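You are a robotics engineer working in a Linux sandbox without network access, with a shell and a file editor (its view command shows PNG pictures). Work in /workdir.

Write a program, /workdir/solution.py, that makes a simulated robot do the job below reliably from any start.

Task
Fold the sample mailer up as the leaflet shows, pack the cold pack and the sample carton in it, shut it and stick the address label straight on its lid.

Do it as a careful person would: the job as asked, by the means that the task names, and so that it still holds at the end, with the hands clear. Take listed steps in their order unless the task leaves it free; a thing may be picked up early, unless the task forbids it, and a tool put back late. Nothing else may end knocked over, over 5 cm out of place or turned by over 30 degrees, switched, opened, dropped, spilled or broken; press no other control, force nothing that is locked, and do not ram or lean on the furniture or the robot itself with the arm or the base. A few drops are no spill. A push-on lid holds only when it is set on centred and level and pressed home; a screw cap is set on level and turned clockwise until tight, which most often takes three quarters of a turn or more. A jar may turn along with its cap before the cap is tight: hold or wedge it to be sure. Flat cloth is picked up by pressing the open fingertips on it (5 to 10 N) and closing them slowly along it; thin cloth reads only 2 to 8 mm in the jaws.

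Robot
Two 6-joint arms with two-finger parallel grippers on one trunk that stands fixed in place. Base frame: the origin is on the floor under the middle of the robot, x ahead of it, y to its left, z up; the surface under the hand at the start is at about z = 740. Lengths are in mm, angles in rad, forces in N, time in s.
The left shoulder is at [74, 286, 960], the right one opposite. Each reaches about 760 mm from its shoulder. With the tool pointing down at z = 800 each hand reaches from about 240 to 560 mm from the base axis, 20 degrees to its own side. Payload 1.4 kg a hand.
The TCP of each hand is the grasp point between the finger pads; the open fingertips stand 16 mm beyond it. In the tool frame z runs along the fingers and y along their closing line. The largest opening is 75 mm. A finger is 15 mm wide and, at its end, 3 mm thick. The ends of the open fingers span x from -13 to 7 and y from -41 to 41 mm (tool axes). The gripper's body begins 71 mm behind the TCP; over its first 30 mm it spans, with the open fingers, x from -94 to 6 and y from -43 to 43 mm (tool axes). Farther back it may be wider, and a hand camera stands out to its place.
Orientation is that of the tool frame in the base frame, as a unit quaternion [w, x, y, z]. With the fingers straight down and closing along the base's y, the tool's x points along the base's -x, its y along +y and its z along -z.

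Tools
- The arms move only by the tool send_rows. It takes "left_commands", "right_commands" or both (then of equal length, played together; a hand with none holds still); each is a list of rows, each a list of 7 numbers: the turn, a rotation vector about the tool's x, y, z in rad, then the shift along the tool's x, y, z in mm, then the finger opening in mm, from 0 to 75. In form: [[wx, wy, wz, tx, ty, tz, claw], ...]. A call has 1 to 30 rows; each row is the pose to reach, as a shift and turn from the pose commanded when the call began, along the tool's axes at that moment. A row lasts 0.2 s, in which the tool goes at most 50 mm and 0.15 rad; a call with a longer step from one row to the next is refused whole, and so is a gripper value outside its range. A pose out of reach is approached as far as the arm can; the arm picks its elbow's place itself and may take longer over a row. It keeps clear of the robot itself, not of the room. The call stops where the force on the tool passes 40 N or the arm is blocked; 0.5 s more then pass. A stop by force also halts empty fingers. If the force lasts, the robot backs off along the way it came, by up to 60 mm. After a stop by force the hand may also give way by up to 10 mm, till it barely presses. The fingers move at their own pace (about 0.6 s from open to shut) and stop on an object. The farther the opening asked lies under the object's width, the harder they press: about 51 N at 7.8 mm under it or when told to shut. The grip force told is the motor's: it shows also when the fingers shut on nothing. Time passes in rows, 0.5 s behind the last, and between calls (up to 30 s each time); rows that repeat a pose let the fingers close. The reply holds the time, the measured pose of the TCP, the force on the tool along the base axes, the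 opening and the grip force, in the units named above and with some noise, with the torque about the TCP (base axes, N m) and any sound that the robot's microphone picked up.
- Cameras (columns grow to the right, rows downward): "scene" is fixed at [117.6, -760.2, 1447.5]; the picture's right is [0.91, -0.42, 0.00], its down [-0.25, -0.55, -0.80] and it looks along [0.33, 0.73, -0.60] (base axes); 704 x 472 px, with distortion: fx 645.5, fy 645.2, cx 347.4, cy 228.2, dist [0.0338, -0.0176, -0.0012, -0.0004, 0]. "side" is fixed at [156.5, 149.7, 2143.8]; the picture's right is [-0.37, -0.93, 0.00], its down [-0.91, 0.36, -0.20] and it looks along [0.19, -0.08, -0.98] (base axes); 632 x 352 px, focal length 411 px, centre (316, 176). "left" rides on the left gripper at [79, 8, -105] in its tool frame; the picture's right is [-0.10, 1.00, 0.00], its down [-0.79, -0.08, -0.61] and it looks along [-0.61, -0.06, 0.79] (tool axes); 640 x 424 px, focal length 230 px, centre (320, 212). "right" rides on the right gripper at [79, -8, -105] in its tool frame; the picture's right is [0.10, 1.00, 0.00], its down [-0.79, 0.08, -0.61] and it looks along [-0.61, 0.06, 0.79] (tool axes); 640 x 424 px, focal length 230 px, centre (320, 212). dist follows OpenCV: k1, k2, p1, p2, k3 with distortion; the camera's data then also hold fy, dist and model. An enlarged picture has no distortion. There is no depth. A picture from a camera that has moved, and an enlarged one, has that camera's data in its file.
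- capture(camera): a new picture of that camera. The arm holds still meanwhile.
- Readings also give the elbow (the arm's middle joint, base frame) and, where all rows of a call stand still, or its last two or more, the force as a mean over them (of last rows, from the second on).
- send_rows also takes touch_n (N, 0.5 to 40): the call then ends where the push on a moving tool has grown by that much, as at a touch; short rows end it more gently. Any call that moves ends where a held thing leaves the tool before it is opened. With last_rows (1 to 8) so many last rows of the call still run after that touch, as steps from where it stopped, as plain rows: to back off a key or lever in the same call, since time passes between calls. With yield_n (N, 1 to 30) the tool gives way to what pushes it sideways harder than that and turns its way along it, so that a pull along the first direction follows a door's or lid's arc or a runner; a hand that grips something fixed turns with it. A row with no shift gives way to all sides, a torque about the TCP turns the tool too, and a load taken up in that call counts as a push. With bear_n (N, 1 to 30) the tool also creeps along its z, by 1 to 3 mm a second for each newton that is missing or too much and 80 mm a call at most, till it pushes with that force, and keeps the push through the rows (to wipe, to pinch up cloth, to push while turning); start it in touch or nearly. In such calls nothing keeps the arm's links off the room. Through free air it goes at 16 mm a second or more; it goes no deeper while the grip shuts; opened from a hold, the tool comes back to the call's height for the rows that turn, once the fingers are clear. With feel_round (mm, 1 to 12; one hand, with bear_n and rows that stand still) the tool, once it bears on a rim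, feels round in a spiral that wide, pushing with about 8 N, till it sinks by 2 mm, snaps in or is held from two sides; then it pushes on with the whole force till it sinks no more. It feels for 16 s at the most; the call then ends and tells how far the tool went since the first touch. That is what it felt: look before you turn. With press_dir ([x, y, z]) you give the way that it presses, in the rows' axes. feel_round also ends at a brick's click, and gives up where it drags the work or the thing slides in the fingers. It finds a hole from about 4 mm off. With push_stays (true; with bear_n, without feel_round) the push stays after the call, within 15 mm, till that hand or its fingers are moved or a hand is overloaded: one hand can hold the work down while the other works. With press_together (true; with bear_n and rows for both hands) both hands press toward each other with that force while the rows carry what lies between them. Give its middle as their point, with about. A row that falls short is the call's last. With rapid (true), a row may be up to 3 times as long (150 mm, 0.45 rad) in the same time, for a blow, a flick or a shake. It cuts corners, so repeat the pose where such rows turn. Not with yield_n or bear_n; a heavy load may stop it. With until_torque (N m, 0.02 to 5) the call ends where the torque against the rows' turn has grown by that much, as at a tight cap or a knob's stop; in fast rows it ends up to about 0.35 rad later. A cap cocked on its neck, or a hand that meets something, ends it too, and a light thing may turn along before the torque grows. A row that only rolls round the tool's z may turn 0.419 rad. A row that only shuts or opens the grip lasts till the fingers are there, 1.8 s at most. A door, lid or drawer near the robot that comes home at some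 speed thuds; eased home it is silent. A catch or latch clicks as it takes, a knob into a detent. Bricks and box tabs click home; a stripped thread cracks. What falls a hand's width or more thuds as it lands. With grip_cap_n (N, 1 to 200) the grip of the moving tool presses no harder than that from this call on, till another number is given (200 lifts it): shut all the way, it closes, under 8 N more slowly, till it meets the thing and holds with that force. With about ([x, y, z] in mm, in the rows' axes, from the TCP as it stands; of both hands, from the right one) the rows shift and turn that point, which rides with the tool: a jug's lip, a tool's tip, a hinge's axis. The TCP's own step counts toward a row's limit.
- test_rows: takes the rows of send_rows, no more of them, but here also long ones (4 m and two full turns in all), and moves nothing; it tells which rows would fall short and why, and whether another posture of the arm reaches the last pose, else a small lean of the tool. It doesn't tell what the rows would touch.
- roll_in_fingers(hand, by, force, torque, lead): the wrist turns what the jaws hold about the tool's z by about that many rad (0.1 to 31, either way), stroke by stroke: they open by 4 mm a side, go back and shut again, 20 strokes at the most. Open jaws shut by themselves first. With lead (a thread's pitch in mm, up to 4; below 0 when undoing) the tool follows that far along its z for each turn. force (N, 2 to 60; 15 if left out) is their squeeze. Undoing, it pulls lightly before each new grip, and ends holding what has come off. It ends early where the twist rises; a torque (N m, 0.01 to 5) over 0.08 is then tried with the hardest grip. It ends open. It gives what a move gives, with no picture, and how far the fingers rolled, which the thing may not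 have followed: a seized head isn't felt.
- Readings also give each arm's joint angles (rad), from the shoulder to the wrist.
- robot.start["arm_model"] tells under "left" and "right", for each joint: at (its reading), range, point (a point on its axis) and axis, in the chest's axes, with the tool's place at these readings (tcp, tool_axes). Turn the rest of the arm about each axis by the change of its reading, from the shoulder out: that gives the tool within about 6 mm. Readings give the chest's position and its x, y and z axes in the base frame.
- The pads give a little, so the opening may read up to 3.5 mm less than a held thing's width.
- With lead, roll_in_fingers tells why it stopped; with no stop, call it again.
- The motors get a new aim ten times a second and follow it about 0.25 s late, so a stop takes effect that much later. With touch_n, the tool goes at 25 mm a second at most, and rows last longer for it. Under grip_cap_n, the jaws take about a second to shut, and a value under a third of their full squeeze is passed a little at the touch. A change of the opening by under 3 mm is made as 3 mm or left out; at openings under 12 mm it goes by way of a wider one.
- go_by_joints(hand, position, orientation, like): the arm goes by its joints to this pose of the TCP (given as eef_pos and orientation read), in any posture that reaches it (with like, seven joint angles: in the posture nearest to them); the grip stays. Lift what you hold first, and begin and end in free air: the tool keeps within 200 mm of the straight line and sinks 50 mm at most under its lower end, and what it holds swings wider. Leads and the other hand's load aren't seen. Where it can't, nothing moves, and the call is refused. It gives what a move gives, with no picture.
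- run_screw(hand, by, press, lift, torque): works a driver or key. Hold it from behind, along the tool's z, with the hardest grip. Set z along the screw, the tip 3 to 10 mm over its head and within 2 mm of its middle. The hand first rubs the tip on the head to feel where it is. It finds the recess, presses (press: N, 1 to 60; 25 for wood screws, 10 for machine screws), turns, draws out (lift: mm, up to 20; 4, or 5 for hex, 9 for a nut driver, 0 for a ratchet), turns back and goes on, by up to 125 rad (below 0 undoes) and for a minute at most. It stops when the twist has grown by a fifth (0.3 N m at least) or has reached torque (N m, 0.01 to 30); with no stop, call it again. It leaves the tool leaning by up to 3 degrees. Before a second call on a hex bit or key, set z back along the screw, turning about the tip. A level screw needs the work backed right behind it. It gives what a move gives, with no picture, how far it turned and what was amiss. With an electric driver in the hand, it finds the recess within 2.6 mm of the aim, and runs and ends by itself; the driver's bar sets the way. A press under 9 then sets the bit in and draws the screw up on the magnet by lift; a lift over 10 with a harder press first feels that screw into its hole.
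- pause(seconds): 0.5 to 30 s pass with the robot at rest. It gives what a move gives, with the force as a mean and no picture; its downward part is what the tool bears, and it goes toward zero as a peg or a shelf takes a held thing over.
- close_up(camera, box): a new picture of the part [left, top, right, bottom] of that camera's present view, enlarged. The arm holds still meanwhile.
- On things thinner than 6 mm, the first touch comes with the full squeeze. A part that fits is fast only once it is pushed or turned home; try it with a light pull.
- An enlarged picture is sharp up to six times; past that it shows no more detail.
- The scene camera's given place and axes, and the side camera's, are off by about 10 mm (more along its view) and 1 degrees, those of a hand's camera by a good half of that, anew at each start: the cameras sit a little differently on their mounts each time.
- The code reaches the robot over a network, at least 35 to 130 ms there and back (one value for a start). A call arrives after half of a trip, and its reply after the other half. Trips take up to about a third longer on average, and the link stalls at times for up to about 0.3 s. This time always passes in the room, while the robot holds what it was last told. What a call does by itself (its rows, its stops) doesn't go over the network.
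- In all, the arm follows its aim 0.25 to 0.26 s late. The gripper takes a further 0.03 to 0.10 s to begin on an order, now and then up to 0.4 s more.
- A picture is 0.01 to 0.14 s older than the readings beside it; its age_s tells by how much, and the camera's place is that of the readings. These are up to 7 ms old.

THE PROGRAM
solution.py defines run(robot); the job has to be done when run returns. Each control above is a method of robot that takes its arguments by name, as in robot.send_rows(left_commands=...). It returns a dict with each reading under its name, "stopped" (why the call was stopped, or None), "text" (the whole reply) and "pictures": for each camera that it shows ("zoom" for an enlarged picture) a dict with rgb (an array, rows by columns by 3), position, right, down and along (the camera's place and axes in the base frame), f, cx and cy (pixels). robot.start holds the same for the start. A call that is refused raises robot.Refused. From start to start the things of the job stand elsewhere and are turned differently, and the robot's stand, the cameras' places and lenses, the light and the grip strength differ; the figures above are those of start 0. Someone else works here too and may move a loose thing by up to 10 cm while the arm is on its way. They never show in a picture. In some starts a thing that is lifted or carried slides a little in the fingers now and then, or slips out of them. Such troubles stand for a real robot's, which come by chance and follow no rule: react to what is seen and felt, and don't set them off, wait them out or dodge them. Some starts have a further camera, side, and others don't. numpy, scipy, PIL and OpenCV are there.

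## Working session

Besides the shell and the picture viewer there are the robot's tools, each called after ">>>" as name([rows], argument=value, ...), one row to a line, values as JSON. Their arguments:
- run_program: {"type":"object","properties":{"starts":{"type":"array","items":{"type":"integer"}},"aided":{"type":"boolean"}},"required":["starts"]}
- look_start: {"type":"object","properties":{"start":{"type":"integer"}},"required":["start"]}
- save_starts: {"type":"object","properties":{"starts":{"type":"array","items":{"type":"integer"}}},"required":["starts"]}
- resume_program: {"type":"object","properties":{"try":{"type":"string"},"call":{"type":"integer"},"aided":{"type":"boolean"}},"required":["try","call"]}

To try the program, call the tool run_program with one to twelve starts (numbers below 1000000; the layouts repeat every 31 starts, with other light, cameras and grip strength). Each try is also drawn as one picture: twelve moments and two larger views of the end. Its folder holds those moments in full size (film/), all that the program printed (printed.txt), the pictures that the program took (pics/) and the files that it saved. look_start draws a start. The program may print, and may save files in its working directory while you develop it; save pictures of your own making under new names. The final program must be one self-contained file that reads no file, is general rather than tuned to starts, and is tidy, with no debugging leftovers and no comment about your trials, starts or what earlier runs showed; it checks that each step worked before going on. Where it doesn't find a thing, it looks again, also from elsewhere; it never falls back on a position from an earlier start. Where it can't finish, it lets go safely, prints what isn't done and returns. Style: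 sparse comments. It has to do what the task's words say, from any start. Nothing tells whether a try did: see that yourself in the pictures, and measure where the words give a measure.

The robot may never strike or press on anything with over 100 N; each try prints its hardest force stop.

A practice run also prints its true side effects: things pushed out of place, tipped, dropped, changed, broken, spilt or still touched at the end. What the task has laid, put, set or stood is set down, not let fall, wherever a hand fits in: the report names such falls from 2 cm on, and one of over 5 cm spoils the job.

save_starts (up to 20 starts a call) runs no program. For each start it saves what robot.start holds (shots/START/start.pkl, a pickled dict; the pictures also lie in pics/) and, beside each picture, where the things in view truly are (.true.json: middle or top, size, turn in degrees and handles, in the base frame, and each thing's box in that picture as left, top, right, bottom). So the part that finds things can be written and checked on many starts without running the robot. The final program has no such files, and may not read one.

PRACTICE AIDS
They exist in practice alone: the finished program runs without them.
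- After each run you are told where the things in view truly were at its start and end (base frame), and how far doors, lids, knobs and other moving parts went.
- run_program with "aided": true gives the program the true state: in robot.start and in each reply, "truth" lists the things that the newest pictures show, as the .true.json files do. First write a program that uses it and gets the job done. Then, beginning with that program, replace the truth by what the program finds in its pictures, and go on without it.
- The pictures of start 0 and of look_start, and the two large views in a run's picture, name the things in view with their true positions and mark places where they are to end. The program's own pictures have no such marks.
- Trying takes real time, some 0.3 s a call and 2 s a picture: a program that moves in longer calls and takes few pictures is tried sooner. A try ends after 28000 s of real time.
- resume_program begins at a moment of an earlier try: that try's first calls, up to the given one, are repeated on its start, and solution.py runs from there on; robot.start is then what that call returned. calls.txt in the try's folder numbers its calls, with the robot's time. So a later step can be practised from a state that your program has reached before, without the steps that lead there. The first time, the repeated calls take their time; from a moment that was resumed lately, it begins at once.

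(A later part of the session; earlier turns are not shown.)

```bash
cd /workdir; cat src/a_geom.py src/b_arm.py
```

```text
"""Folds the sample mailer, packs it, shuts it and sticks the address label on its lid."""
import contextlib
import functools
import re

import cv2
import numpy as np
from scipy.sparse.csgraph import dijkstra
from scipy.spatial.transform import Rotation

HANDS = ("left", "right")
SIDE = {"left": 1, "right": -1}
TABLE = 740.0
CARD = 2.7
UP = np.array([0.0, 0.0, 1.0])


class Trouble(Exception):
    """A step that could not be done."""


class Miss(Trouble):
    """A try that went wrong and has left the hand free for another."""


# ---------------------------------------------------------------- geometry

def vec(*v):
    return np.array(v, float)


def unit(v):
    return np.asarray(v, float) / np.linalg.norm(v)


def rot(v):
    return cv2.Rodrigues(np.asarray(v, float))[0]


def rotvec(R):
    return Rotation.from_matrix(R).as_rotvec()


def rx(deg):
    return rot([np.radians(deg), 0, 0])


def ry(deg):
    return rot([0, np.radians(deg), 0])


def rz(deg):
    return rot([0, 0, np.radians(deg)])


def pose(R=np.eye(3), p=(0, 0, 0)):
    T = np.eye(4)
    T[:3, :3], T[:3, 3] = R, p
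    return T


def shift(*p):
    return pose(p=p)


def twist(v):
    return pose(rot(v[:3]), v[3:6])


def inv(T):
    return pose(T[:3, :3].T, -T[:3, :3].T @ T[:3, 3])


def tf(T, X):
    return np.asarray(X, float) @ T[:3, :3].T + T[:3, 3]


def flat(x, y, yaw, z=TABLE):
    return pose(rz(yaw), (x, y, z))


def about(point, R):
    return shift(*point) @ pose(R) @ shift(*-vec(*point))


def raised(T, height):
    return shift(0, 0, height) @ T


def backed(T, distance):
    return T @ shift(0, 0, -distance)


def yaw_of(T):
    return np.degrees(np.arctan2(T[1, 0], T[0, 0]))


def wrap(deg, period=360):
    return (deg + period / 2) % period - period / 2


def between(A, B, s):
    return pose(A[:3, :3] @ rot(s * rotvec(A[:3, :3].T @ B[:3, :3])), A[:3, 3] + s * (B[:3, 3] - A[:3, 3]))


def apart(A, B):
    return np.linalg.norm(B[:3, 3] - A[:3, 3]), np.linalg.norm(rotvec(A[:3, :3].T @ B[:3, :3]))


def best(options):
    """The option with the highest score, which comes first in it."""
    return max(options, key=lambda option: option[0])


def line(A, B, step, turn=0.11):
    d, a = apart(A, B)
    n = max(1, int(np.ceil(max(d / step, a / turn))))
    return [between(A, B, (i + 1) / n) for i in range(n)]


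# ---------------------------------------------------------------- arm kinematics
# Poses are those of the tip frame: tool axes, origin between the ends of the fingers.

LOW = vec(-2.583, -1.536, 0.035, -1.536, 0.035, -2.059)
HIGH = vec(3.019, 2.059, 3.054, 1.536, 3.107, 2.059)
Q0 = vec(0, 0, np.pi / 2, np.pi / 2, np.pi / 2, 0)
JOINTS = np.array([[0, 0, 0], [20, 0, 0], [20, 0, 264], [265, 0, 324], [265, 0, 250], [265, 0, 214.7]], float)
MASSES = ((1, 1.47, (20, 0, 132)), (2, 0.98, (140, 0, 318)), (3, 0.47, (295, 0, 272)),
          (4, 0.40, (265, 0, 245)), (5, 0.65, (265, 0, 170)))
DOWN = np.diag([-1.0, 1.0, -1.0])
TIP = shift(0, 0, 16)
STIFFNESS = vec(80, 80, 80, 10, 10, 10)


def shoulder(hand):
    return vec(60, 300 * SIDE[hand], 960)


def links(hand, q):
    """The links' displacements from the reference posture, and the joints' points and axes."""
    s = SIDE[hand]
    axes = np.array([[0, 0, -s], [0, 1, 0], [0, 1, 0], [0, 1, 0], [s, 0, 0], [0, 0, s]], float)
    T, frames, points, dirs = pose(p=shoulder(hand)), [], [], []
    for P, axis, angle in zip(JOINTS, axes, q - Q0):
        points.append(tf(T, P))
        dirs.append(T[:3, :3] @ axis)
        R = rot(axis * angle)
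        T = T @ pose(R, P - R @ P)
        frames.append(T)
    return frames, np.array(points), np.array(dirs)


def forward(hand, q):
    return links(hand, q)[0][-1] @ pose(DOWN, (221, 0, 67.7))


def inverse(hand, T):
    s, R = SIDE[hand], T[:3, :3]
    W = T[:3, 3] - 44 * R[:, 0] - 182.3 * R[:, 2] - shoulder(hand)
    azimuth = np.arctan2(W[1], W[0])
    L = rot([0, 0, -azimuth]) @ R @ DOWN
    pitch, lean, roll = np.arctan2(L[0, 2], L[2, 2]), -np.arcsin(np.clip(L[1, 2], -1, 1)), np.arctan2(L[1, 0], L[1, 1])
    r, z = np.hypot(W[0], W[1]) - 20 + 74 * np.sin(pitch), W[2] + 74 * np.cos(pitch)
    upper, lower = 264, np.hypot(245, 60)
    cosine = (r * r + z * z - upper ** 2 - lower ** 2) / (2 * upper * lower)
    if abs(cosine) > 1:
        return None
    bend = np.arccos(cosine)
    q2 = np.arctan2(r, z) - np.arctan2(lower * np.sin(bend), upper + lower * np.cos(bend))
    q3 = bend - np.arctan2(245, 60)
    return vec(-s * azimuth, q2, q3, pitch - q2 - q3, s * lean, s * roll) + Q0


def margin(hand, T):
    """How far, in rad, the joints stay from their ends at this pose; 100 mm of spare reach count as one."""
    q = inverse(hand, T)
    return -1.0 if q is None else min((q - LOW).min(), (HIGH - q).min(), 5.13 - 5.16 * np.cos((q[2] - 0.24) / 2))


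def posture(hand, T):
    """The joint angles for a pose. Where the arm is a little too short for it, the hand leans about its tip."""
    axis = unit(np.cross(T[:3, :3] @ (44, 0, 256), T[:3, 3] - shoulder(hand)))
    for lean in np.arange(0, 0.3, 0.005):
        q = inverse(hand, pose(rot(lean * axis) @ T[:3, :3], T[:3, 3]))
        if q is not None and q[2] > 0.48:
            return q
    raise Trouble(f"the {hand} hand does not reach {T[:3, 3].round()}")


def swing(hand, A, B):
    """The poses from A to B with all joints turning evenly."""
    a, b = posture(hand, A), posture(hand, B)
    n = int(max(abs(b - a).max() / 0.11, apart(A, B)[0] / 40)) + 1
    return [forward(hand, a + (b - a) * (i + 1) / n) for i in range(n)]


def gravity(hand, q):
    frames, points, dirs = links(hand, q)
    torque = np.zeros(6)
    for k, mass, centre in MASSES:
        arm = tf(frames[k], centre) - points[:k + 1]
        torque[:k + 1] += 9.81e-3 * mass * (arm[:, 0] * dirs[:k + 1, 1] - arm[:, 1] * dirs[:k + 1, 0])
    return torque


def jacobian(hand, q):
    """Metres of tip travel per rad, one row a joint."""
    frames, points, dirs = links(hand, q)
    return np.cross(dirs, tf(frames[-1], (221, 0, 67.7)) - points) / 1000


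def camera_mount(hand):
    s = SIDE[hand]
    z = unit([-0.6103, -0.0593 * s, 0.79])
    x = vec(-0.0973 * s, 0.9953, 0)
    x = unit(x - z * (x @ z))
    return pose(np.stack([x, np.cross(z, x), z], 1) @ rx(0.08), (79.1, 7.6 * s, -121.1))


# ---------------------------------------------------------------- motion

FLEX = np.radians([0, 0.05, 0.1, 0.38, 0.6, 0])
LASH = np.radians([0.175, 0.11, 0.03, 0.095, 0.125, 0.12])


class Arm:
    """One arm: its calibration, and commands that lead the joints by their friction."""

    def __init__(self, hand):
        self.hand = hand
        self.offsets = np.zeros(6)
        self.base = np.eye(4)
        self.mount = camera_mount(hand)
        self.friction, self.trim = np.ones(6), np.zeros(6)
        self.bias = vec(0, -4, 2, 0, 0, 0) / 1000
        self.sense = np.zeros(6)
        self.claw, self.astray = 75.0, False
        self.q = self.aim = self.command = self.goal = None
        self.force = np.zeros(3)
        self.gap = 75.0

    def band(self, q):
        return self.friction * vec(7, 3 + 2.2 * abs(gravity(self.hand, q)[1]), 13, 15, 14.5, 15.5) / 1000 + self.trim

    def error(self, q, sense):
        return self.offsets + FLEX * gravity(self.hand, q) - LASH * sense

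    def true(self, q=None):
        q = self.q if q is None else q
        return self.base @ forward(self.hand, q + self.error(q, self.sense))

    def solids(self, q=None, gap=None):
        """Boxes round the fingers, the gripper, its camera and the links."""
        q, half = self.q if q is None else q, (gap or self.gap) / 2
        T, frames = self.true(q), [self.base @ F for F in links(self.hand, q + self.error(q, self.sense))[0]]
        fingers = [solid(T, (back, s * (half - 1), -far), (8, s * (half + thick), -near)) for s in (-1, 1)
                   for back, thick, near, far in ((-18, 8, -1, 18), (-40, 14, 18, 42), (-80, 22, 42, 87))]
        return fingers + [
            solid(T, (-94, -52, -125), (6, 52, -80)), solid(T, (-80, -36, -230), (-8, 36, -125)),
            solid(T, (6, -22, -138), (96, 22, -108)), solid(frames[3], (230, -38, 220), (325, 38, 360)),
            solid(frames[2], (-20, -38, 240), (290, 38, 360)), solid(frames[1], (-25, -45, -40), (65, 45, 290))]

    def solve(self, T):
        q = posture(self.hand, inv(self.base) @ T)
        return q - self.error(q, 0)

    def lead(self, T, force):
        """The joint command that brings the tip to T and makes it push with the force."""
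        q = self.solve(T)
        step = q + LASH * self.sense - self.aim
        self.sense = np.where(step * self.sense < -0.0015, -self.sense, np.where(self.sense == 0, np.sign(step), self.sense))
        q = q + LASH * self.sense
        self.aim = np.where((q - self.aim) * self.sense > 0, q, self.aim)
        self.goal, self.force = T, force
        push = jacobian(self.hand, q) @ force / STIFFNESS
        return np.clip(q + self.band(q) * self.sense + self.bias + push, LOW + 0.005, HIGH - 0.005)

    def learn(self, travel):
        """Refines the friction of the joints that have just run freely."""
        lag = self.command - self.q
        wrong = lag - self.band(self.q) * self.sense - self.bias
        ran = (travel * self.sense > 0.02) & (abs(wrong) < 0.02)
        self.friction += np.where(ran, 0.15 * wrong * self.sense * self.friction / self.band(self.q), 0)
        self.bias += np.where(ran, 0.15 * wrong, 0)


class Rig:
    """Both arms and the cameras."""

    def __init__(self, robot):
        self.robot = robot
        self.arms = {hand: Arm(hand) for hand in HANDS}
        self.mounts = {name: np.eye(4) for name in robot.start["pictures"] if name not in HANDS}
        self.gains = {name: grey_gains(picture["rgb"]) for name, picture in robot.start["pictures"].items()}
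        self.heard = ""
        self.take(robot.start)
        for hand, arm in self.arms.items():
            arm.aim = arm.command = arm.q
            arm.goal = arm.true()
        self.lenses = {name: View(picture, name, self) for name, picture in robot.start["pictures"].items()}

    def take(self, reply):
        self.reply = reply
        self.heard += "".join(row for row in reply["text"].splitlines() if row.startswith("heard"))
        for hand, arm in self.arms.items():
            arm.q = np.delete(reply[hand + "_joint angles"], 2)
            arm.gap = reply[hand + "_finger_gap"]

    def tip(self, hand):
        return self.arms[hand].true()

    def shortfall(self, hand):
        """The force that would still be needed to bring the tip to its goal."""
        arm = self.arms[hand]
        J = jacobian(hand, arm.q)
        give = 1000 * J.T @ (J / STIFFNESS[:, None])
        return np.linalg.solve(give + 1.5 * np.eye(3), (arm.goal - arm.true())[:3, 3])

    def jump(self, hand, T):
        """Goes by the joints; this also tells the commanded pose anew."""
        arm = self.arms[hand]
        q = arm.solve(T)
        tcp = forward(hand, q) @ inv(TIP)
        self.take(self.robot.go_by_joints(
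            hand=hand, position=tcp[:3, 3].tolist(), like=np.insert(q, 2, 0).tolist(),
            orientation=np.roll(Rotation.from_matrix(tcp[:3, :3]).as_quat(), 1).tolist()))
        arm.command, arm.aim, arm.goal, arm.force = q, arm.q, T, np.zeros(3)
        arm.sense, arm.astray = np.sign(q - arm.q), False

    def send(self, commands, **options):
        """Plays joint commands, each with an opening, as rows of both hands together."""
        count = max(len(c) for c in commands.values())
        last = {hand: (self.arms[hand].command, self.arms[hand].claw) for hand in commands}
        steps = []
        for i in range(count):
            now = {hand: c[min(i, len(c) - 1)] for hand, c in commands.items()}
            spans = [apart(forward(h, last[h][0]) @ inv(TIP), forward(h, now[h][0]) @ inv(TIP)) for h in now]
            n = int(max(max(d / 46, a / 0.138) for d, a in spans)) + 1
            for k in range(1, n + 1):
                steps.append({h: (last[h][0] + (now[h][0] - last[h][0]) * k / n, now[h][1]) for h in now})
            last = now
        for i in range(0, len(steps), 30):
            chunk, rows = steps[i:i + 30], {}
            for hand in commands:
                origin = TIP @ inv(forward(hand, self.arms[hand].command))
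                moves = [(origin @ forward(hand, s[hand][0]) @ inv(TIP), s[hand][1]) for s in chunk]
                rows[hand + "_commands"] = [[*rotvec(D[:3, :3]).tolist(), *D[:3, 3].tolist(), float(c)] for D, c in moves]
            self.take(self.robot.send_rows(**rows, **options))
            for hand in commands:
                self.arms[hand].command, self.arms[hand].claw = chunk[-1][hand]
            if self.reply["stopped"]:
                return self.recover(steps[i:])
            short = [self.arms[hand] for hand in commands if f"{hand} hand out of reach" in self.reply["text"]]
            for arm in short:
                arm.command, arm.aim, arm.goal, arm.astray = arm.q + arm.band(arm.q) * arm.sense + arm.bias, arm.q, arm.true(), True
            if short:
                return False
        return True

    def recover(self, steps):
        """After a stop both arms are told where they are. The steps go on if only a thing has left the fingers."""
        slip = re.search(r"row (\d+).*left the tool", self.reply["stopped"])
        rest = steps[min(int(slip[1]), len(steps) - 1):] if slip else [{}]
        commands = {hand: [step.get(hand, (arm.command, arm.claw)) for step in rest] for hand, arm in self.arms.items()}
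        for hand, arm in self.arms.items():
            arm.command, arm.astray = arm.q, True
            if not slip and hand in steps[0]:
                arm.aim, arm.goal = arm.q, arm.true()
        return bool(slip) and self.send(commands)

    def follow(self, hand, legs, free=False, brace=None, **options):
        """Moves the hand through legs made by to(); the hand named as brace pushes back."""
        arm, rows, pushes = self.arms[hand], [], []
        arm.aim, claw = arm.q if free else arm.aim, arm.claw
        for T, step, force, opening, hold in legs:
            T = arm.goal if T is None else T
            claw, begin = claw if opening is None else opening, arm.force
            poses = line(arm.goal, T, step, min(0.11, 0.02 + 0.006 * step)) if step else swing(hand, arm.goal, T)
            poses = poses if len(poses) > 1 or np.linalg.norm(force - begin) < 4 else poses * 2
            for i, P in enumerate(poses):
                rows.append((arm.lead(P, begin + (force - begin) * (i + 1) / len(poses)), claw))
                pushes.append(arm.force)
            rows += rows[-1:] * hold
            pushes += pushes[-1:] * hold
        commands = {hand: rows}
        if brace:
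            holder = self.arms[brace]
            commands[brace] = [(holder.lead(holder.goal, vec(*(-0.55 * push[:2]), holder.force[2])), holder.claw) for push in pushes]
        done = self.send(commands, **options)
        if done and free:
            arm.learn(rows[-1][0] - rows[max(0, len(rows) - 4)][0])
        return done

    def settle(self, hand, within=1.0):
        """Takes out what is left of the error in free air, with each joint's friction as it shows right here."""
        arm = self.arms[hand]
        for _ in range(3):
            if np.linalg.norm(arm.true()[:3, 3] - arm.goal[:3, 3]) < within:
                break
            band = arm.band(arm.q) - arm.trim
            arm.trim = np.clip((arm.command - arm.q - arm.bias) * arm.sense - band, -0.45 * band, 0.6 * band)
            arm.aim = arm.q
            self.send({hand: [(arm.lead(arm.goal, arm.force), arm.claw)] * 2})

    def wait(self, seconds):
        self.take(self.robot.pause(seconds=seconds))

    def look(self, camera):
        return View(self.robot.capture(camera=camera)["pictures"][camera], camera, self)

    def zoom(self, camera, points):
        """An enlarged picture that takes in the points, or None where the camera does not face them."""
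        lens = self.lenses[camera]
        place = self.tip(camera) @ self.arms[camera].mount if camera in HANDS else self.mounts[camera] @ lens.told
        X = tf(inv(place), points)
        uv, size = lens.pixels(X), vec(*lens.size)
        if np.mean((X[:, 2] > 20) & lens.inside(uv)) < 0.2:
            return None
        low, high = np.clip(uv.min(0), 0, size), np.clip(uv.max(0), 0, size)
        half = size * np.clip(((high - low) / size).max(), 0.2, 1) / 2
        middle = np.clip((low + high) / 2, half, size - half)
        box = np.r_[middle - half, middle + half].round().astype(int).tolist()
        return View(self.robot.close_up(camera=camera, box=box)["pictures"]["zoom"], camera, self)


def to(T=None, step=30, force=(0, 0, 0), claw=None, hold=0):
    """A leg of a path: its end, mm a row (0: by the joints), the push at its end, the opening, rows of rest."""
    return T, step, vec(*force), claw, hold
```

```bash
cd /workdir; cat src/c_vis.py src/d_cal.py src/e_box.py
```

```text
# ---------------------------------------------------------------- pictures

def grey_gains(rgb):
    """Factors for a camera's colours that make the table and the robot look grey."""
    pixels = cv2.resize(rgb.astype(np.float32), (80, 50), interpolation=cv2.INTER_AREA).reshape(-1, 3) + 1
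    warmth = np.log(pixels[:, 0] / pixels[:, 2])
    grey = np.percentile(warmth, 25)
    for _ in range(5):
        near = abs(warmth - grey) < 0.12
        grey = np.median(warmth[near])
    return np.median(pixels[near, 1:2] / pixels[near], 0)


class View:
    """A picture with its camera, which stands where the calibration puts it."""

    def __init__(self, picture, name, rig):
        self.name, self.size = name, picture["rgb"].shape[1::-1]
        self.rgb = np.clip(picture["rgb"] * rig.gains[name] + 0.5, 0, 255).astype(np.uint8)
        self.focal = vec(picture["f"], picture.get("fy", picture["f"]))
        self.centre = vec(picture["cx"], picture["cy"]) - 0.5
        self.dist = picture.get("dist")
        U, _, V = np.linalg.svd(np.stack([picture[k] for k in ("right", "down", "along")], 1))
        self.told = pose(U @ V, picture["position"])
        self.robot = [BEAM] + rig.arms["left"].solids() + rig.arms["right"].solids()
        if name in HANDS:
            arm = rig.arms[name]
            self.q = inverse(name, self.told @ inv(camera_mount(name)))
            self.q = arm.q if self.q is None else self.q
            self.sense, self.gap = arm.sense.copy(), arm.gap
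            self.pose = arm.true(self.q) @ arm.mount
        else:
            self.pose = rig.mounts[name] @ self.told

    def pixels(self, X):
        """Pixels of points given in the camera's frame."""
        p = X[..., :2] / np.maximum(X[..., 2:], 1e-3)
        if self.dist is not None:
            k1, k2, p1, p2, k3 = self.dist
            x, y = p[..., 0], p[..., 1]
            r = np.minimum(x * x + y * y, 1.5)
            g = 1 + r * (k1 + r * (k2 + r * k3))
            p = np.stack([x * g + 2 * p1 * x * y + p2 * (r + 2 * x * x), y * g + p1 * (r + 2 * y * y) + 2 * p2 * x * y], -1)
        return p * self.focal + self.centre

    def project(self, X):
        return self.pixels(tf(inv(self.pose), X))

    def inside(self, uv, border=0):
        w, h = self.size
        return (uv[..., 0] > border) & (uv[..., 0] < w - 1 - border) & (uv[..., 1] > border) & (uv[..., 1] < h - 1 - border)

    def open(self):
        """1 where the robot does not stand in the picture."""
        mask = np.ones(self.rgb.shape[:2], np.float32)
        lattice = np.stack(np.meshgrid(*[np.linspace(-1, 1, 6)] * 3), -1).reshape(-1, 3)
        for F, half in self.robot:
            X = tf(inv(F @ self.pose), lattice * half)
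            if (X[:, 2] > 8).any() and (abs(tf(F, self.pose[:3, 3])) > half + 8).any():
                corners = np.clip(self.pixels(X[X[:, 2] > 8]), -3e4, 3e4).astype(np.int32)
                cv2.fillConvexPoly(mask, cv2.convexHull(corners), 0)
        return mask

    def mask(self, colour, level=0.52):
        r, g, b = np.moveaxis(cv2.GaussianBlur(self.rgb.astype(np.float32), (0, 0), 0.8), -1, 0)
        card = (r - b > 0.19 * r) & (r > 30) & (g > b) & (r > g)
        if colour == "white":
            least = np.minimum(r, b)
            return ((least > level * max(170, np.percentile(least, 99.7))) & ~card).astype(np.float32)
        return (card if colour == "card" else (b - r > 0.45 * b) & (b > 50)).astype(np.float32)


def sample(image, uv):
    points = np.clip(uv, -1e4, 1e4).reshape(-1, 2).astype(np.float32)
    grid = np.resize(points, (len(points) // 256 + 1, 256, 2))
    values = cv2.remap(image, grid, None, cv2.INTER_LINEAR)
    return values.reshape(-1, *image.shape[2:])[:len(points)].reshape(uv.shape[:-1] + image.shape[2:])


def rectangle(x0, x1, y0, y1):
    return np.array([(x0, y0), (x0, y1), (x1, y1), (x1, y0)], float)


# The mailer's frame: origin under the middle of its floor, x to the right, y toward the lid.
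HALF = [(0, -110.4), (4.2, -111.2), (7.8, -113.5), (10.2, -117.1), (11, -121.3), (86.3, -121.3), (86.3, -119.4),
        (115.1, -117.4), (140.4, -103.5), (140.4, -65.8), (138, -62), (141, -60.3), (152.8, -60.3), (152.8, -56),
        (220.1, -52.8), (220.1, -43), (222, -41), (222, -20), (220.1, -18.5), (220.1, 18.5), (222, 20), (222, 41),
        (220.1, 43), (220.1, 52.8), (152.8, 56), (152.8, 60.3), (141, 60.3), (138, 62), (140.4, 65.8),
        (140.4, 103.5), (115.1, 117.4), (86.3, 119.4), (86.3, 121.8), (82, 123.5), (86, 125.3), (94, 128.7),
        (104, 135.7), (114.2, 146.2), (123.8, 159.3), (131.8, 172.4), (131.8, 210.2), (78.4, 229.6), (78.3, 235.6),
        (73, 236.3), (73.1, 269), (71.5, 278.3), (66.8, 285.5), (59.3, 290.8), (51, 292.6)]
OUTLINE = np.array(HALF + [(-x, y) for x, y in HALF[:0:-1]])
SLOTS = [rectangle(x, x + 4.8, y, y + 24.7) for x in (79.7, -84.5) for y in (18.5, -43.2)]


def edge_points(polygons, step=4.0, shortest=6.0):
    """Points along the polygons' sides, each with its side's direction."""
    points, directions = [], []
    for polygon in polygons:
        for a, b in zip(polygon, np.roll(polygon, -1, 0)):
            length = np.linalg.norm(b - a)
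            if length >= shortest:
                n = max(1, int((length - 3) / step))
                for s in (np.arange(n) + 0.5) / n:
                    points.append(a + (b - a) * (1.5 + s * (length - 3)) / length)
                    directions.append((b - a) / length)
    return np.array(points), np.array(directions)


def table_grid(x0, x1, y0, y1, cell, z):
    x, y = np.meshgrid(np.arange(x0, x1, cell), np.arange(y0, y1, cell))
    return np.stack([x, y, np.full(x.shape, z)], -1)


def match(seen, grid, outline, yaws, near=None):
    """The score and the pose in which the outline covers most of what is seen on the grid, and its rim least."""
    cell = grid[0, 1, 0] - grid[0, 0, 0]
    half = int(np.linalg.norm(outline, axis=1).max() / cell) + 5
    seen = np.pad(seen.astype(np.float32), half)
    options = []
    for yaw in yaws:
        shape = np.zeros((2 * half + 1,) * 2, np.float32)
        cv2.fillPoly(shape, [np.round(outline @ rz(yaw)[:2, :2].T / cell + half).astype(np.int32)], 1)
        rim = cv2.dilate(shape, np.ones((9, 9), np.uint8)) - shape
        scores = cv2.matchTemplate(seen, shape / shape.sum() - rim / max(shape.sum(), rim.sum()), cv2.TM_CCORR)
        if near is not None:
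            scores -= np.linalg.norm(grid[..., :2] - near[:2, 3], axis=-1) > 130
        _, score, _, (i, j) = cv2.minMaxLoc(scores)
        options.append((score, flat(*grid[j, i, :2], yaw)))
    return best(options)


def search_blank(views, near=None):
    """The share of the flat blank that shows by the card's colour, and its rough pose."""
    grid = table_grid(0, 900, -500, 600, 5, TABLE + CARD)
    seen = np.max([sample(v.mask("card"), v.project(grid)) for v in views], 0)
    return match(seen, grid, OUTLINE, range(0, 360, 3) if near is None else yaw_of(near) + np.arange(-30, 31, 3), near)


def fit_blank(view, M, reaches=(30, 20, 12, 8, 5, 3, 3)):
    """Fits the flat blank's edges: its pose in the camera's frame, the fit's weight matrix, the edges matched."""
    P, D = edge_points([OUTLINE] + SLOTS)
    P, N, D = np.c_[P, np.full(len(P), CARD)], np.c_[D[:, 1], -D[:, 0], 0 * D[:, 0]], np.c_[D, 0 * D[:, 0]]
    rgb = view.rgb.astype(np.float32)
    red, tint = cv2.GaussianBlur(rgb[..., 0], (0, 0), 0.7), cv2.GaussianBlur(rgb[..., 0] - rgb[..., 2], (0, 0), 1)
    CM, rows = inv(view.pose) @ M, np.arange(len(P))
    for reach in reaches:
        u = view.pixels(tf(CM, P))
        n = (view.pixels(tf(CM, P + D)) - u) @ [[0, -1], [1, 0]]
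        n *= (np.sign(np.sum(n * (view.pixels(tf(CM, P + N)) - u), 1)) / (np.linalg.norm(n, axis=1) + 1e-9))[:, None]
        s = np.arange(-reach - 3, reach + 3.01, 0.5)
        a, c = (sample(image, u[:, None] + n[:, None] * s[:, None]) for image in (red, tint))
        drop = (a[:, 4:-8] - a[:, 8:-4]) * (c[:, :-12] > 0.15 * a[:, :-12])
        s = s[6:-6]
        k = np.argmax(drop * (1 - 0.3 * abs(s) / reach), 1)
        ok = view.inside(u, 4) & (drop[rows, k] > np.maximum(10, 0.2 * a[rows, k])) & (k > 0) & (k < len(s) - 1)
        if ok.sum() < 30:
            return CM, None, 0
        k = np.clip(k, 1, len(s) - 2)
        before, peak, after = drop[rows, k - 1], drop[rows, k], drop[rows, k + 1]
        found = u + n * (s[k] + 0.25 * np.clip((before - after) / np.minimum(before - 2 * peak + after, -1e-3), -2, 2))[:, None]
        for _ in range(5):
            def misses(v):
                return np.sum((view.pixels(tf(CM @ twist(v), P[ok])) - found[ok]) * n[ok], 1)
            r = misses(np.zeros(6))
            J = np.stack([(misses(e * 1e-4) - r) / 1e-4 for e in np.eye(6)], 1)
            w = 1 / (1 + (6 * r / reach) ** 2) ** 2
            A = J.T @ (J * w[:, None])
            CM = CM @ twist(-np.linalg.solve(A + np.diag([100] * 3 + [1e-3] * 3) * reach, J.T @ (w * r)))
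    return CM, A, int(np.sum(abs(r) < 0.8))


def find_blank(view, near):
    """The flat blank in a hand's picture: its pose in the camera's frame and that fit's weights, else None."""
    fits = [fit_blank(view, search_blank([view], near)[1]), fit_blank(view, near, (12, 8, 5, 3, 3))]
    CM, A, matched = max(fits, key=lambda fit: fit[2])
    return (CM, A) if matched >= 110 else None


def levelled(T):
    middle = tf(T, (0, 40, 0))
    return flat(*middle[:2], yaw_of(T)) @ shift(0, -40, 0)


def finger_ends(gap):
    return np.array([(5.5, s * (gap / 2 + 1.6), -0.8) for s in (-1, 1)])


def find_finger_ends(view, mount):
    """The pixels of the two open fingers' ends where they stand out against card, else None."""
    found, card = [], view.mask("card")
    for u, v in np.round(view.pixels(tf(inv(mount), finger_ends(view.gap)))).astype(int):
        window = np.s_[v - 24:v + 24, u - 22:u + 22]
        red = cv2.resize(view.rgb[window][..., 0], None, fx=6, fy=6, interpolation=cv2.INTER_CUBIC)
        bright = np.median(red[np.kron(card[window], np.ones((6, 6))) > 0]) if card[window].mean() > 0.55 else 0
        _, labels, stats, _ = cv2.connectedComponentsWithStats((red < (bright + np.percentile(red, 3)) / 2).astype(np.uint8))
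        reaching = [k for k in range(1, len(stats)) if stats[k, 1] + stats[k, 3] == len(red) and stats[k, 3] > 40]
        if len(reaching) != 1 or stats[reaching[0], 1] < 18:
            return None
        top = stats[reaching[0], 1]
        if not 6 < np.sum(labels[top + 9] == reaching[0]) < 32:
            return None
        column = np.nonzero(labels[top + 6] == reaching[0])[0].mean()
        found.append(((column + 0.5) / 6 - 0.5 + u - 22, top / 6 - 0.5 + v - 24))
    return np.array(found)



# Each loose thing: its colour, its length and width, and the height of its middle over the table.
THINGS = {"cold pack": ("blue", 100, 54, 9), "sample carton": ("white", 96, 52, 9.5), "address label": ("white", 90, 44, 76)}


def corners_of(name):
    _, length, width, height = THINGS[name]
    return np.array([(*p, z) for p in rectangle(-length / 2, length / 2, -width / 2, width / 2) for z in (-1, 1)]) * (1, 1, height % 76)


def bounds(points):
    """The smallest rectangle round points: its pose, with x along it, and its sides."""
    middle, sides, angle = cv2.minAreaRect(np.float32(points))
    return flat(*middle, wrap(angle + 90 * (sides[1] > sides[0]), 180), 0), np.sort(sides)[::-1]


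def sighting(view, name, near=None):
    """The pose of the patch with the thing's colour and size: in the plane of near, else on its side of the table."""
    colour, _, _, height = THINGS[name]
    plane = shift(0, 0, TABLE + height) if near is None else near
    region = (-90, 90, -70, 70) if near is not None else (150, 820, -620, -20) if height > 50 else (150, 820, -60, 760)
    grid, eye = table_grid(*region, 1, 0), tf(inv(plane), view.pose[:3, 3])
    pixels, disc = view.project(tf(plane, grid)), cv2.getStructuringElement(cv2.MORPH_ELLIPSE, (13, 13))
    for level in (0.52, 0.7):
        mask = (sample(view.mask(colour, level), pixels) > 0.5).astype(np.uint8)
        mask = cv2.morphologyEx(cv2.morphologyEx(mask, cv2.MORPH_CLOSE, disc), cv2.MORPH_OPEN, disc)
        for contour in cv2.findContours(mask, cv2.RETR_EXTERNAL, cv2.CHAIN_APPROX_SIMPLE)[0]:
            seen, sides = bounds(contour[:, 0] + grid[0, 0, :2])
            T = seen
            for _ in range(3):
                X = tf(T, corners_of(name))
                drawn = tf(inv(seen), eye + (X - eye) * eye[2] / (eye[2] - X[:, 2:]))[:, :2]
                top, whole = [np.array([P.min(0), P.max(0)]) for P in (drawn[1::2], drawn)]
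                least, most = np.ptp(top, axis=0), np.ptp(whole, axis=0)
                lit = np.clip((sides - least) / (most - least + 0.1), 0, 1)
                T = T @ shift(*-(top + lit * (whole - top)).mean(0), 0)
            slack = 4 + 1.5 * np.linalg.norm(T[:3, 3] - eye) / view.focal[0]
            if max(*(least * (0.95, 1) - sides), *(sides - most)) < slack and cv2.contourArea(cv2.convexHull(contour)) > 0.8 * sides.prod():
                return plane @ T
    return None


def find_straight_edge(views, images, region, length, turn):
    """How clearly, and where, the images rise along the base's x over a straight stretch of the table's plane."""
    grid = table_grid(*region, 4, TABLE)
    total, count = 0, 0
    for view, image in zip(views, images):
        near, far = view.project(grid - (7, 0, 0)), view.project(grid + (7, 0, 0))
        shown = view.open() * (1 - cv2.dilate(view.mask("card"), np.ones((3, 3))))
        weight = (sample(shown, near) * sample(shown, far) > 0.99) * (tf(inv(view.pose), grid)[..., 2] > 50)
        total, count = total + weight * np.clip(sample(image, far) - sample(image, near), -1, 1), count + weight
    return match(total / (count + 0.5), grid, rectangle(-4, 4, -length / 2, length / 2), np.arange(-turn, turn + 1, 1.5))


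def find_leaflet(views):
    return find_straight_edge(views, [v.mask("white") for v in views], (570, 900, -500, 600), 400, 21)


def find_table_edge(views):
    darkness = [-4 * np.log(cv2.GaussianBlur(v.rgb.mean(-1, dtype=np.float32), (0, 0), 1) + 5) for v in views]
    return find_straight_edge(views, darkness, (130, 350, -450, 550), 900, 6)


# ---------------------------------------------------------------- calibration

def aimed(point, yaw=0.0, pitch=0.0, lean=0.0):
    """A tip pose: fingers down, leant outward by pitch and leftward by lean, then turned by yaw."""
    return pose(rz(yaw) @ ry(-pitch) @ rx(lean) @ DOWN, point)


def park(hand):
    return aimed((230, 470 * SIDE[hand], 940), 35 * SIDE[hand])


ARM_SPREAD = [0.012] * 3 + [0.025] * 3 + [0.008] * 3 + [4] * 3 + [0.005] * 3 + [4] * 3
CAMERA_SPREAD = [0.015] * 3 + [15] * 3


class Survey:
    """Calibrates the arms and all cameras on the flat blank, wherever it has lain."""

    def __init__(self, rig):
        self.rig, self.places, self.sights = rig, [], []
        self.spread = np.concatenate([ARM_SPREAD] * 2 + [CAMERA_SPREAD] * len(rig.mounts))
        self.unknowns = np.zeros(len(self.spread))

    def moved(self, M):
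        self.places.append(vec(M[0, 3], M[1, 3], yaw_of(M)))

    def blank(self):
        return flat(*self.places[-1])

    def add(self, view):
        found = view and find_blank(view, self.blank())
        if found:
            spread = 0.3 * np.linalg.inv(found[1]) + np.diag([0.0012 ** 2] * 3 + [0.4 ** 2] * 3)
            ends = find_finger_ends(view, self.rig.arms[view.name].mount) if view.name in HANDS else None
            view.rgb = None
            self.sights.append((view, len(self.places) - 1, found[0], np.linalg.cholesky(np.linalg.inv(spread)).T, ends))

    def add_fixed(self):
        for name in self.rig.mounts:
            self.add(self.rig.zoom(name, tf(self.blank(), np.c_[1.25 * OUTLINE - (0, 15), 0 * OUTLINE[:, 0]])))

    def apply(self, x):
        self.unknowns, self.places = x[:len(self.spread)], list(x[len(self.spread):].reshape(-1, 3))
        for (hand, arm), u in zip(self.rig.arms.items(), x[:36].reshape(2, 18)):
            arm.offsets, arm.mount = u[:6], camera_mount(hand) @ twist(u[6:12])
            arm.base = shift(*shoulder(hand)) @ twist(u[12:]) @ shift(*-shoulder(hand))
        for name, u in zip(self.rig.mounts, self.unknowns[36:].reshape(-1, 6)):
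            told = self.rig.lenses[name].told
            self.rig.mounts[name] = told @ twist(u) @ inv(told)

    def solve(self):
        """Fits all that is unknown. Where the pictures do not agree, those of the last place are dropped."""
        bent = [FLEX * gravity(v.name, v.q) - LASH * v.sense if v.name in HANDS else None for v, *_ in self.sights]

        def misses(x):
            self.apply(x)
            out = [self.unknowns / self.spread]
            for (view, place, CM, weight, ends), give in zip(self.sights, bent):
                arm = self.rig.arms.get(view.name)
                if arm:
                    camera = arm.base @ forward(view.name, view.q + arm.offsets + give) @ arm.mount
                else:
                    camera = self.rig.mounts[view.name] @ view.told
                E = inv(camera @ CM) @ flat(*self.places[place])
                out.append(weight @ np.r_[cv2.Rodrigues(E[:3, :3])[0].ravel(), E[:3, 3]])
                if ends is not None:
                    out.append((view.pixels(tf(inv(arm.mount), finger_ends(view.gap))) - ends).ravel() / 0.6)
            return np.concatenate(out)

        x = start = np.concatenate([self.unknowns] + self.places)
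        nudges = 1e-3 * np.r_[self.spread, np.ones(3 * len(self.places))]
        for tolerance in (100, 30, 10, 5, 3, 3, 3):
            r = misses(x)
            J = np.stack([(misses(x + nudge) - r) for nudge in np.diag(nudges)], 1)
            w = np.where(np.arange(len(r)) < len(self.spread), 1, 1 / np.sqrt(1 + (r / tolerance) ** 2))
            x = x - nudges * np.linalg.lstsq(J * w[:, None], r * w, rcond=None)[0]
        misfit = np.mean(np.minimum(abs(misses(x)), 10))
        agreed = misfit < 2 and all(sum(view.name == hand for view, *_ in self.sights) >= 4 for hand in HANDS)
        self.apply(x if agreed else start)
        if not agreed:
            self.sights = [sight for sight in self.sights if sight[1] < len(self.places) - 1]
            self.places.pop()
        for arm in self.rig.arms.values():
            arm.goal = arm.true(arm.aim)
        return agreed

    def tour(self, hand, count, solids):
        """Takes pictures of the blank from postures that differ as much as they can."""
        rig, rng = self.rig, np.random.default_rng(len(self.sights))
        centre = tf(self.blank(), (0, 50, 0))
        poses = []
        for _ in range(1500):
            point = centre + vec(rng.uniform(-170, 70), rng.uniform(-150, 150), rng.uniform(70, 150))
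            T = aimed(point, rng.uniform(-90, 90) - 35 * SIDE[hand], rng.uniform(-15, 50), rng.uniform(-35, 35))
            C = T @ camera_mount(hand)
            gaze = unit(C[:3, 2] - 0.25 * C[:3, 1])
            hit = C[:3, 3] + gaze * (TABLE - C[2, 3]) / gaze[2]
            if gaze[2] < -0.65 and np.linalg.norm(hit - centre) < 90 and margin(hand, T) > 0.2:
                if distances(tf(T, hull(60)), solids) > 40:
                    poses.append(T)
        seen = [view.q for view, *_ in self.sights if view.name == hand] or [rig.arms[hand].q]
        for _ in range(min(count, len(poses))):
            T = max(poses, key=lambda T: min(np.linalg.norm(inverse(hand, T) - q) for q in seen))
            way = plan_way(hand, rig.arms[hand].goal, T, solids, 60)
            rig.follow(hand, [to(P, 0, claw=60) for P in way] + [to(hold=1)], free=True)
            seen.append(rig.arms[hand].q)
            self.add(rig.look(hand))


# ---------------------------------------------------------------- the mailer

def mirrored(points, s):
    return np.array([(s * x, y) for x, y in points], float)


def whole(half):
    return np.array(half + [(-x, y) for x, y in half[::-1]], float)


EAR = [(85, 62), (136, 62), (140.4, 65.8), (140.4, 103.5), (115.1, 117.4), (85, 119.4)]
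WING = [(76.7, 123.5), (86, 125.3), (94, 128.7), (104, 135.7), (114.2, 146.2), (123.8, 159.3), (131.8, 172.4),
        (131.8, 210.2), (76.7, 230)]
INNER = [(158.1, -56), (220.1, -52.8), (220.1, 52.8), (158.1, 56)]

# Each panel: its parent, a point of its crease, the way from the crease into it, its outline. All as they lie flat.
PANELS = {
    "floor": (None, (0, 0), (1, 0), rectangle(-88.2, 88.2, -59, 59)),
    "front": ("floor", (0, -59), (0, -1), whole([(86.3, -59), (86.3, -121.3)] + HALF[4:0:-1])),
    "back": ("floor", (0, 59), (0, 1), rectangle(-86.3, 86.3, 59, 122.2)),
    "lid": ("back", (0, 122.2), (0, 1), rectangle(-78, 78, 122.2, 236.8)),
    "tuck": ("lid", (0, 236.8), (0, 1), whole([(73, 236.8)] + HALF[-5:])),
}
for hand_name, sign in (("left", -1), ("right", 1)):
    PANELS.update({
        hand_name + " front ear": ("front", (85 * sign, 0), (sign, 0), mirrored(EAR, sign) * (1, -1)),
        hand_name + " back ear": ("back", (85 * sign, 0), (sign, 0), mirrored(EAR, sign)),
        hand_name + " outer": ("floor", (88.2 * sign, 0), (sign, 0), mirrored(rectangle(88.2, 151.4, -60.3, 60.3), sign)),
        hand_name + " top": (hand_name + " outer", (151.4 * sign, 0), (sign, 0), mirrored(rectangle(151.4, 158.1, -56, 56), sign)),
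        hand_name + " inner": (hand_name + " top", (158.1 * sign, 0), (sign, 0), mirrored(INNER, sign)),
        hand_name + " wing": ("lid", (76.7 * sign, 0), (sign, 0), mirrored(WING, sign)),
    })


def frame(panel, angles):
    """Where a panel's flat coordinates go, in the mailer's frame, with the creases at these angles."""
    parent, (x, y), (dx, dy), _ = PANELS[panel]
    if parent is None:
        return np.eye(4)
    R, P = rot(np.radians(angles.get(panel, 0)) * vec(dy, -dx, 0)), vec(x, y, CARD / 2)
    return frame(parent, angles) @ pose(R, P - R @ P)


def spot(panel, angles, x, y, z=CARD / 2):
    return tf(frame(panel, angles), (x, y, z))


def tool(point, heading=90.0, tilt=0.0, roll=0.0, lean=0.0):
    """A tip pose in the mailer's frame, for the left hand.

    The fingers tilt so that they point toward heading, and lean to its left. With no roll the jaws close across that
    heading and the camera is underneath; roll turns the hand counterclockwise as seen from above.
    """
    return pose(rz(heading) @ ry(-tilt) @ rx(lean) @ rz(roll) @ DOWN, point)


def for_hand(hand, T):
    """The left hand's pose, or its mirror image for the right hand."""
    return T if hand == "left" else np.diag([-1.0, 1, 1, 1]) @ T @ np.diag([1.0, -1, 1, 1])


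@functools.cache
def hull(gap, depth=0):
    """Points on the hand, in the tip frame, from that far behind the tip on."""
    points = [(x, s * (gap / 2 + thick), -d) for d in range(depth, 88, 8) for s in (-1, 1) for thick in (0, 3 + 0.2 * d)
              for x in np.linspace(7, -7 - d, 2 + d // 18)]
    points += [(x, y, z) for x in np.linspace(-94, 6, 5) for y in np.linspace(-52, 52, 5) for z in (-87, -117)]
    points += [(35 * np.cos(a) - 44, 35 * np.sin(a), z) for a in np.arange(8) * np.pi / 4 for z in range(-130, -231, -25)]
    points += [(x, 0, -125) for x in (20, 40)] + [(79 + x, y, z - 121) for x in (-16, 16) for y in (-20, 20) for z in (-16, 12)]
    return np.array(points, float)
```

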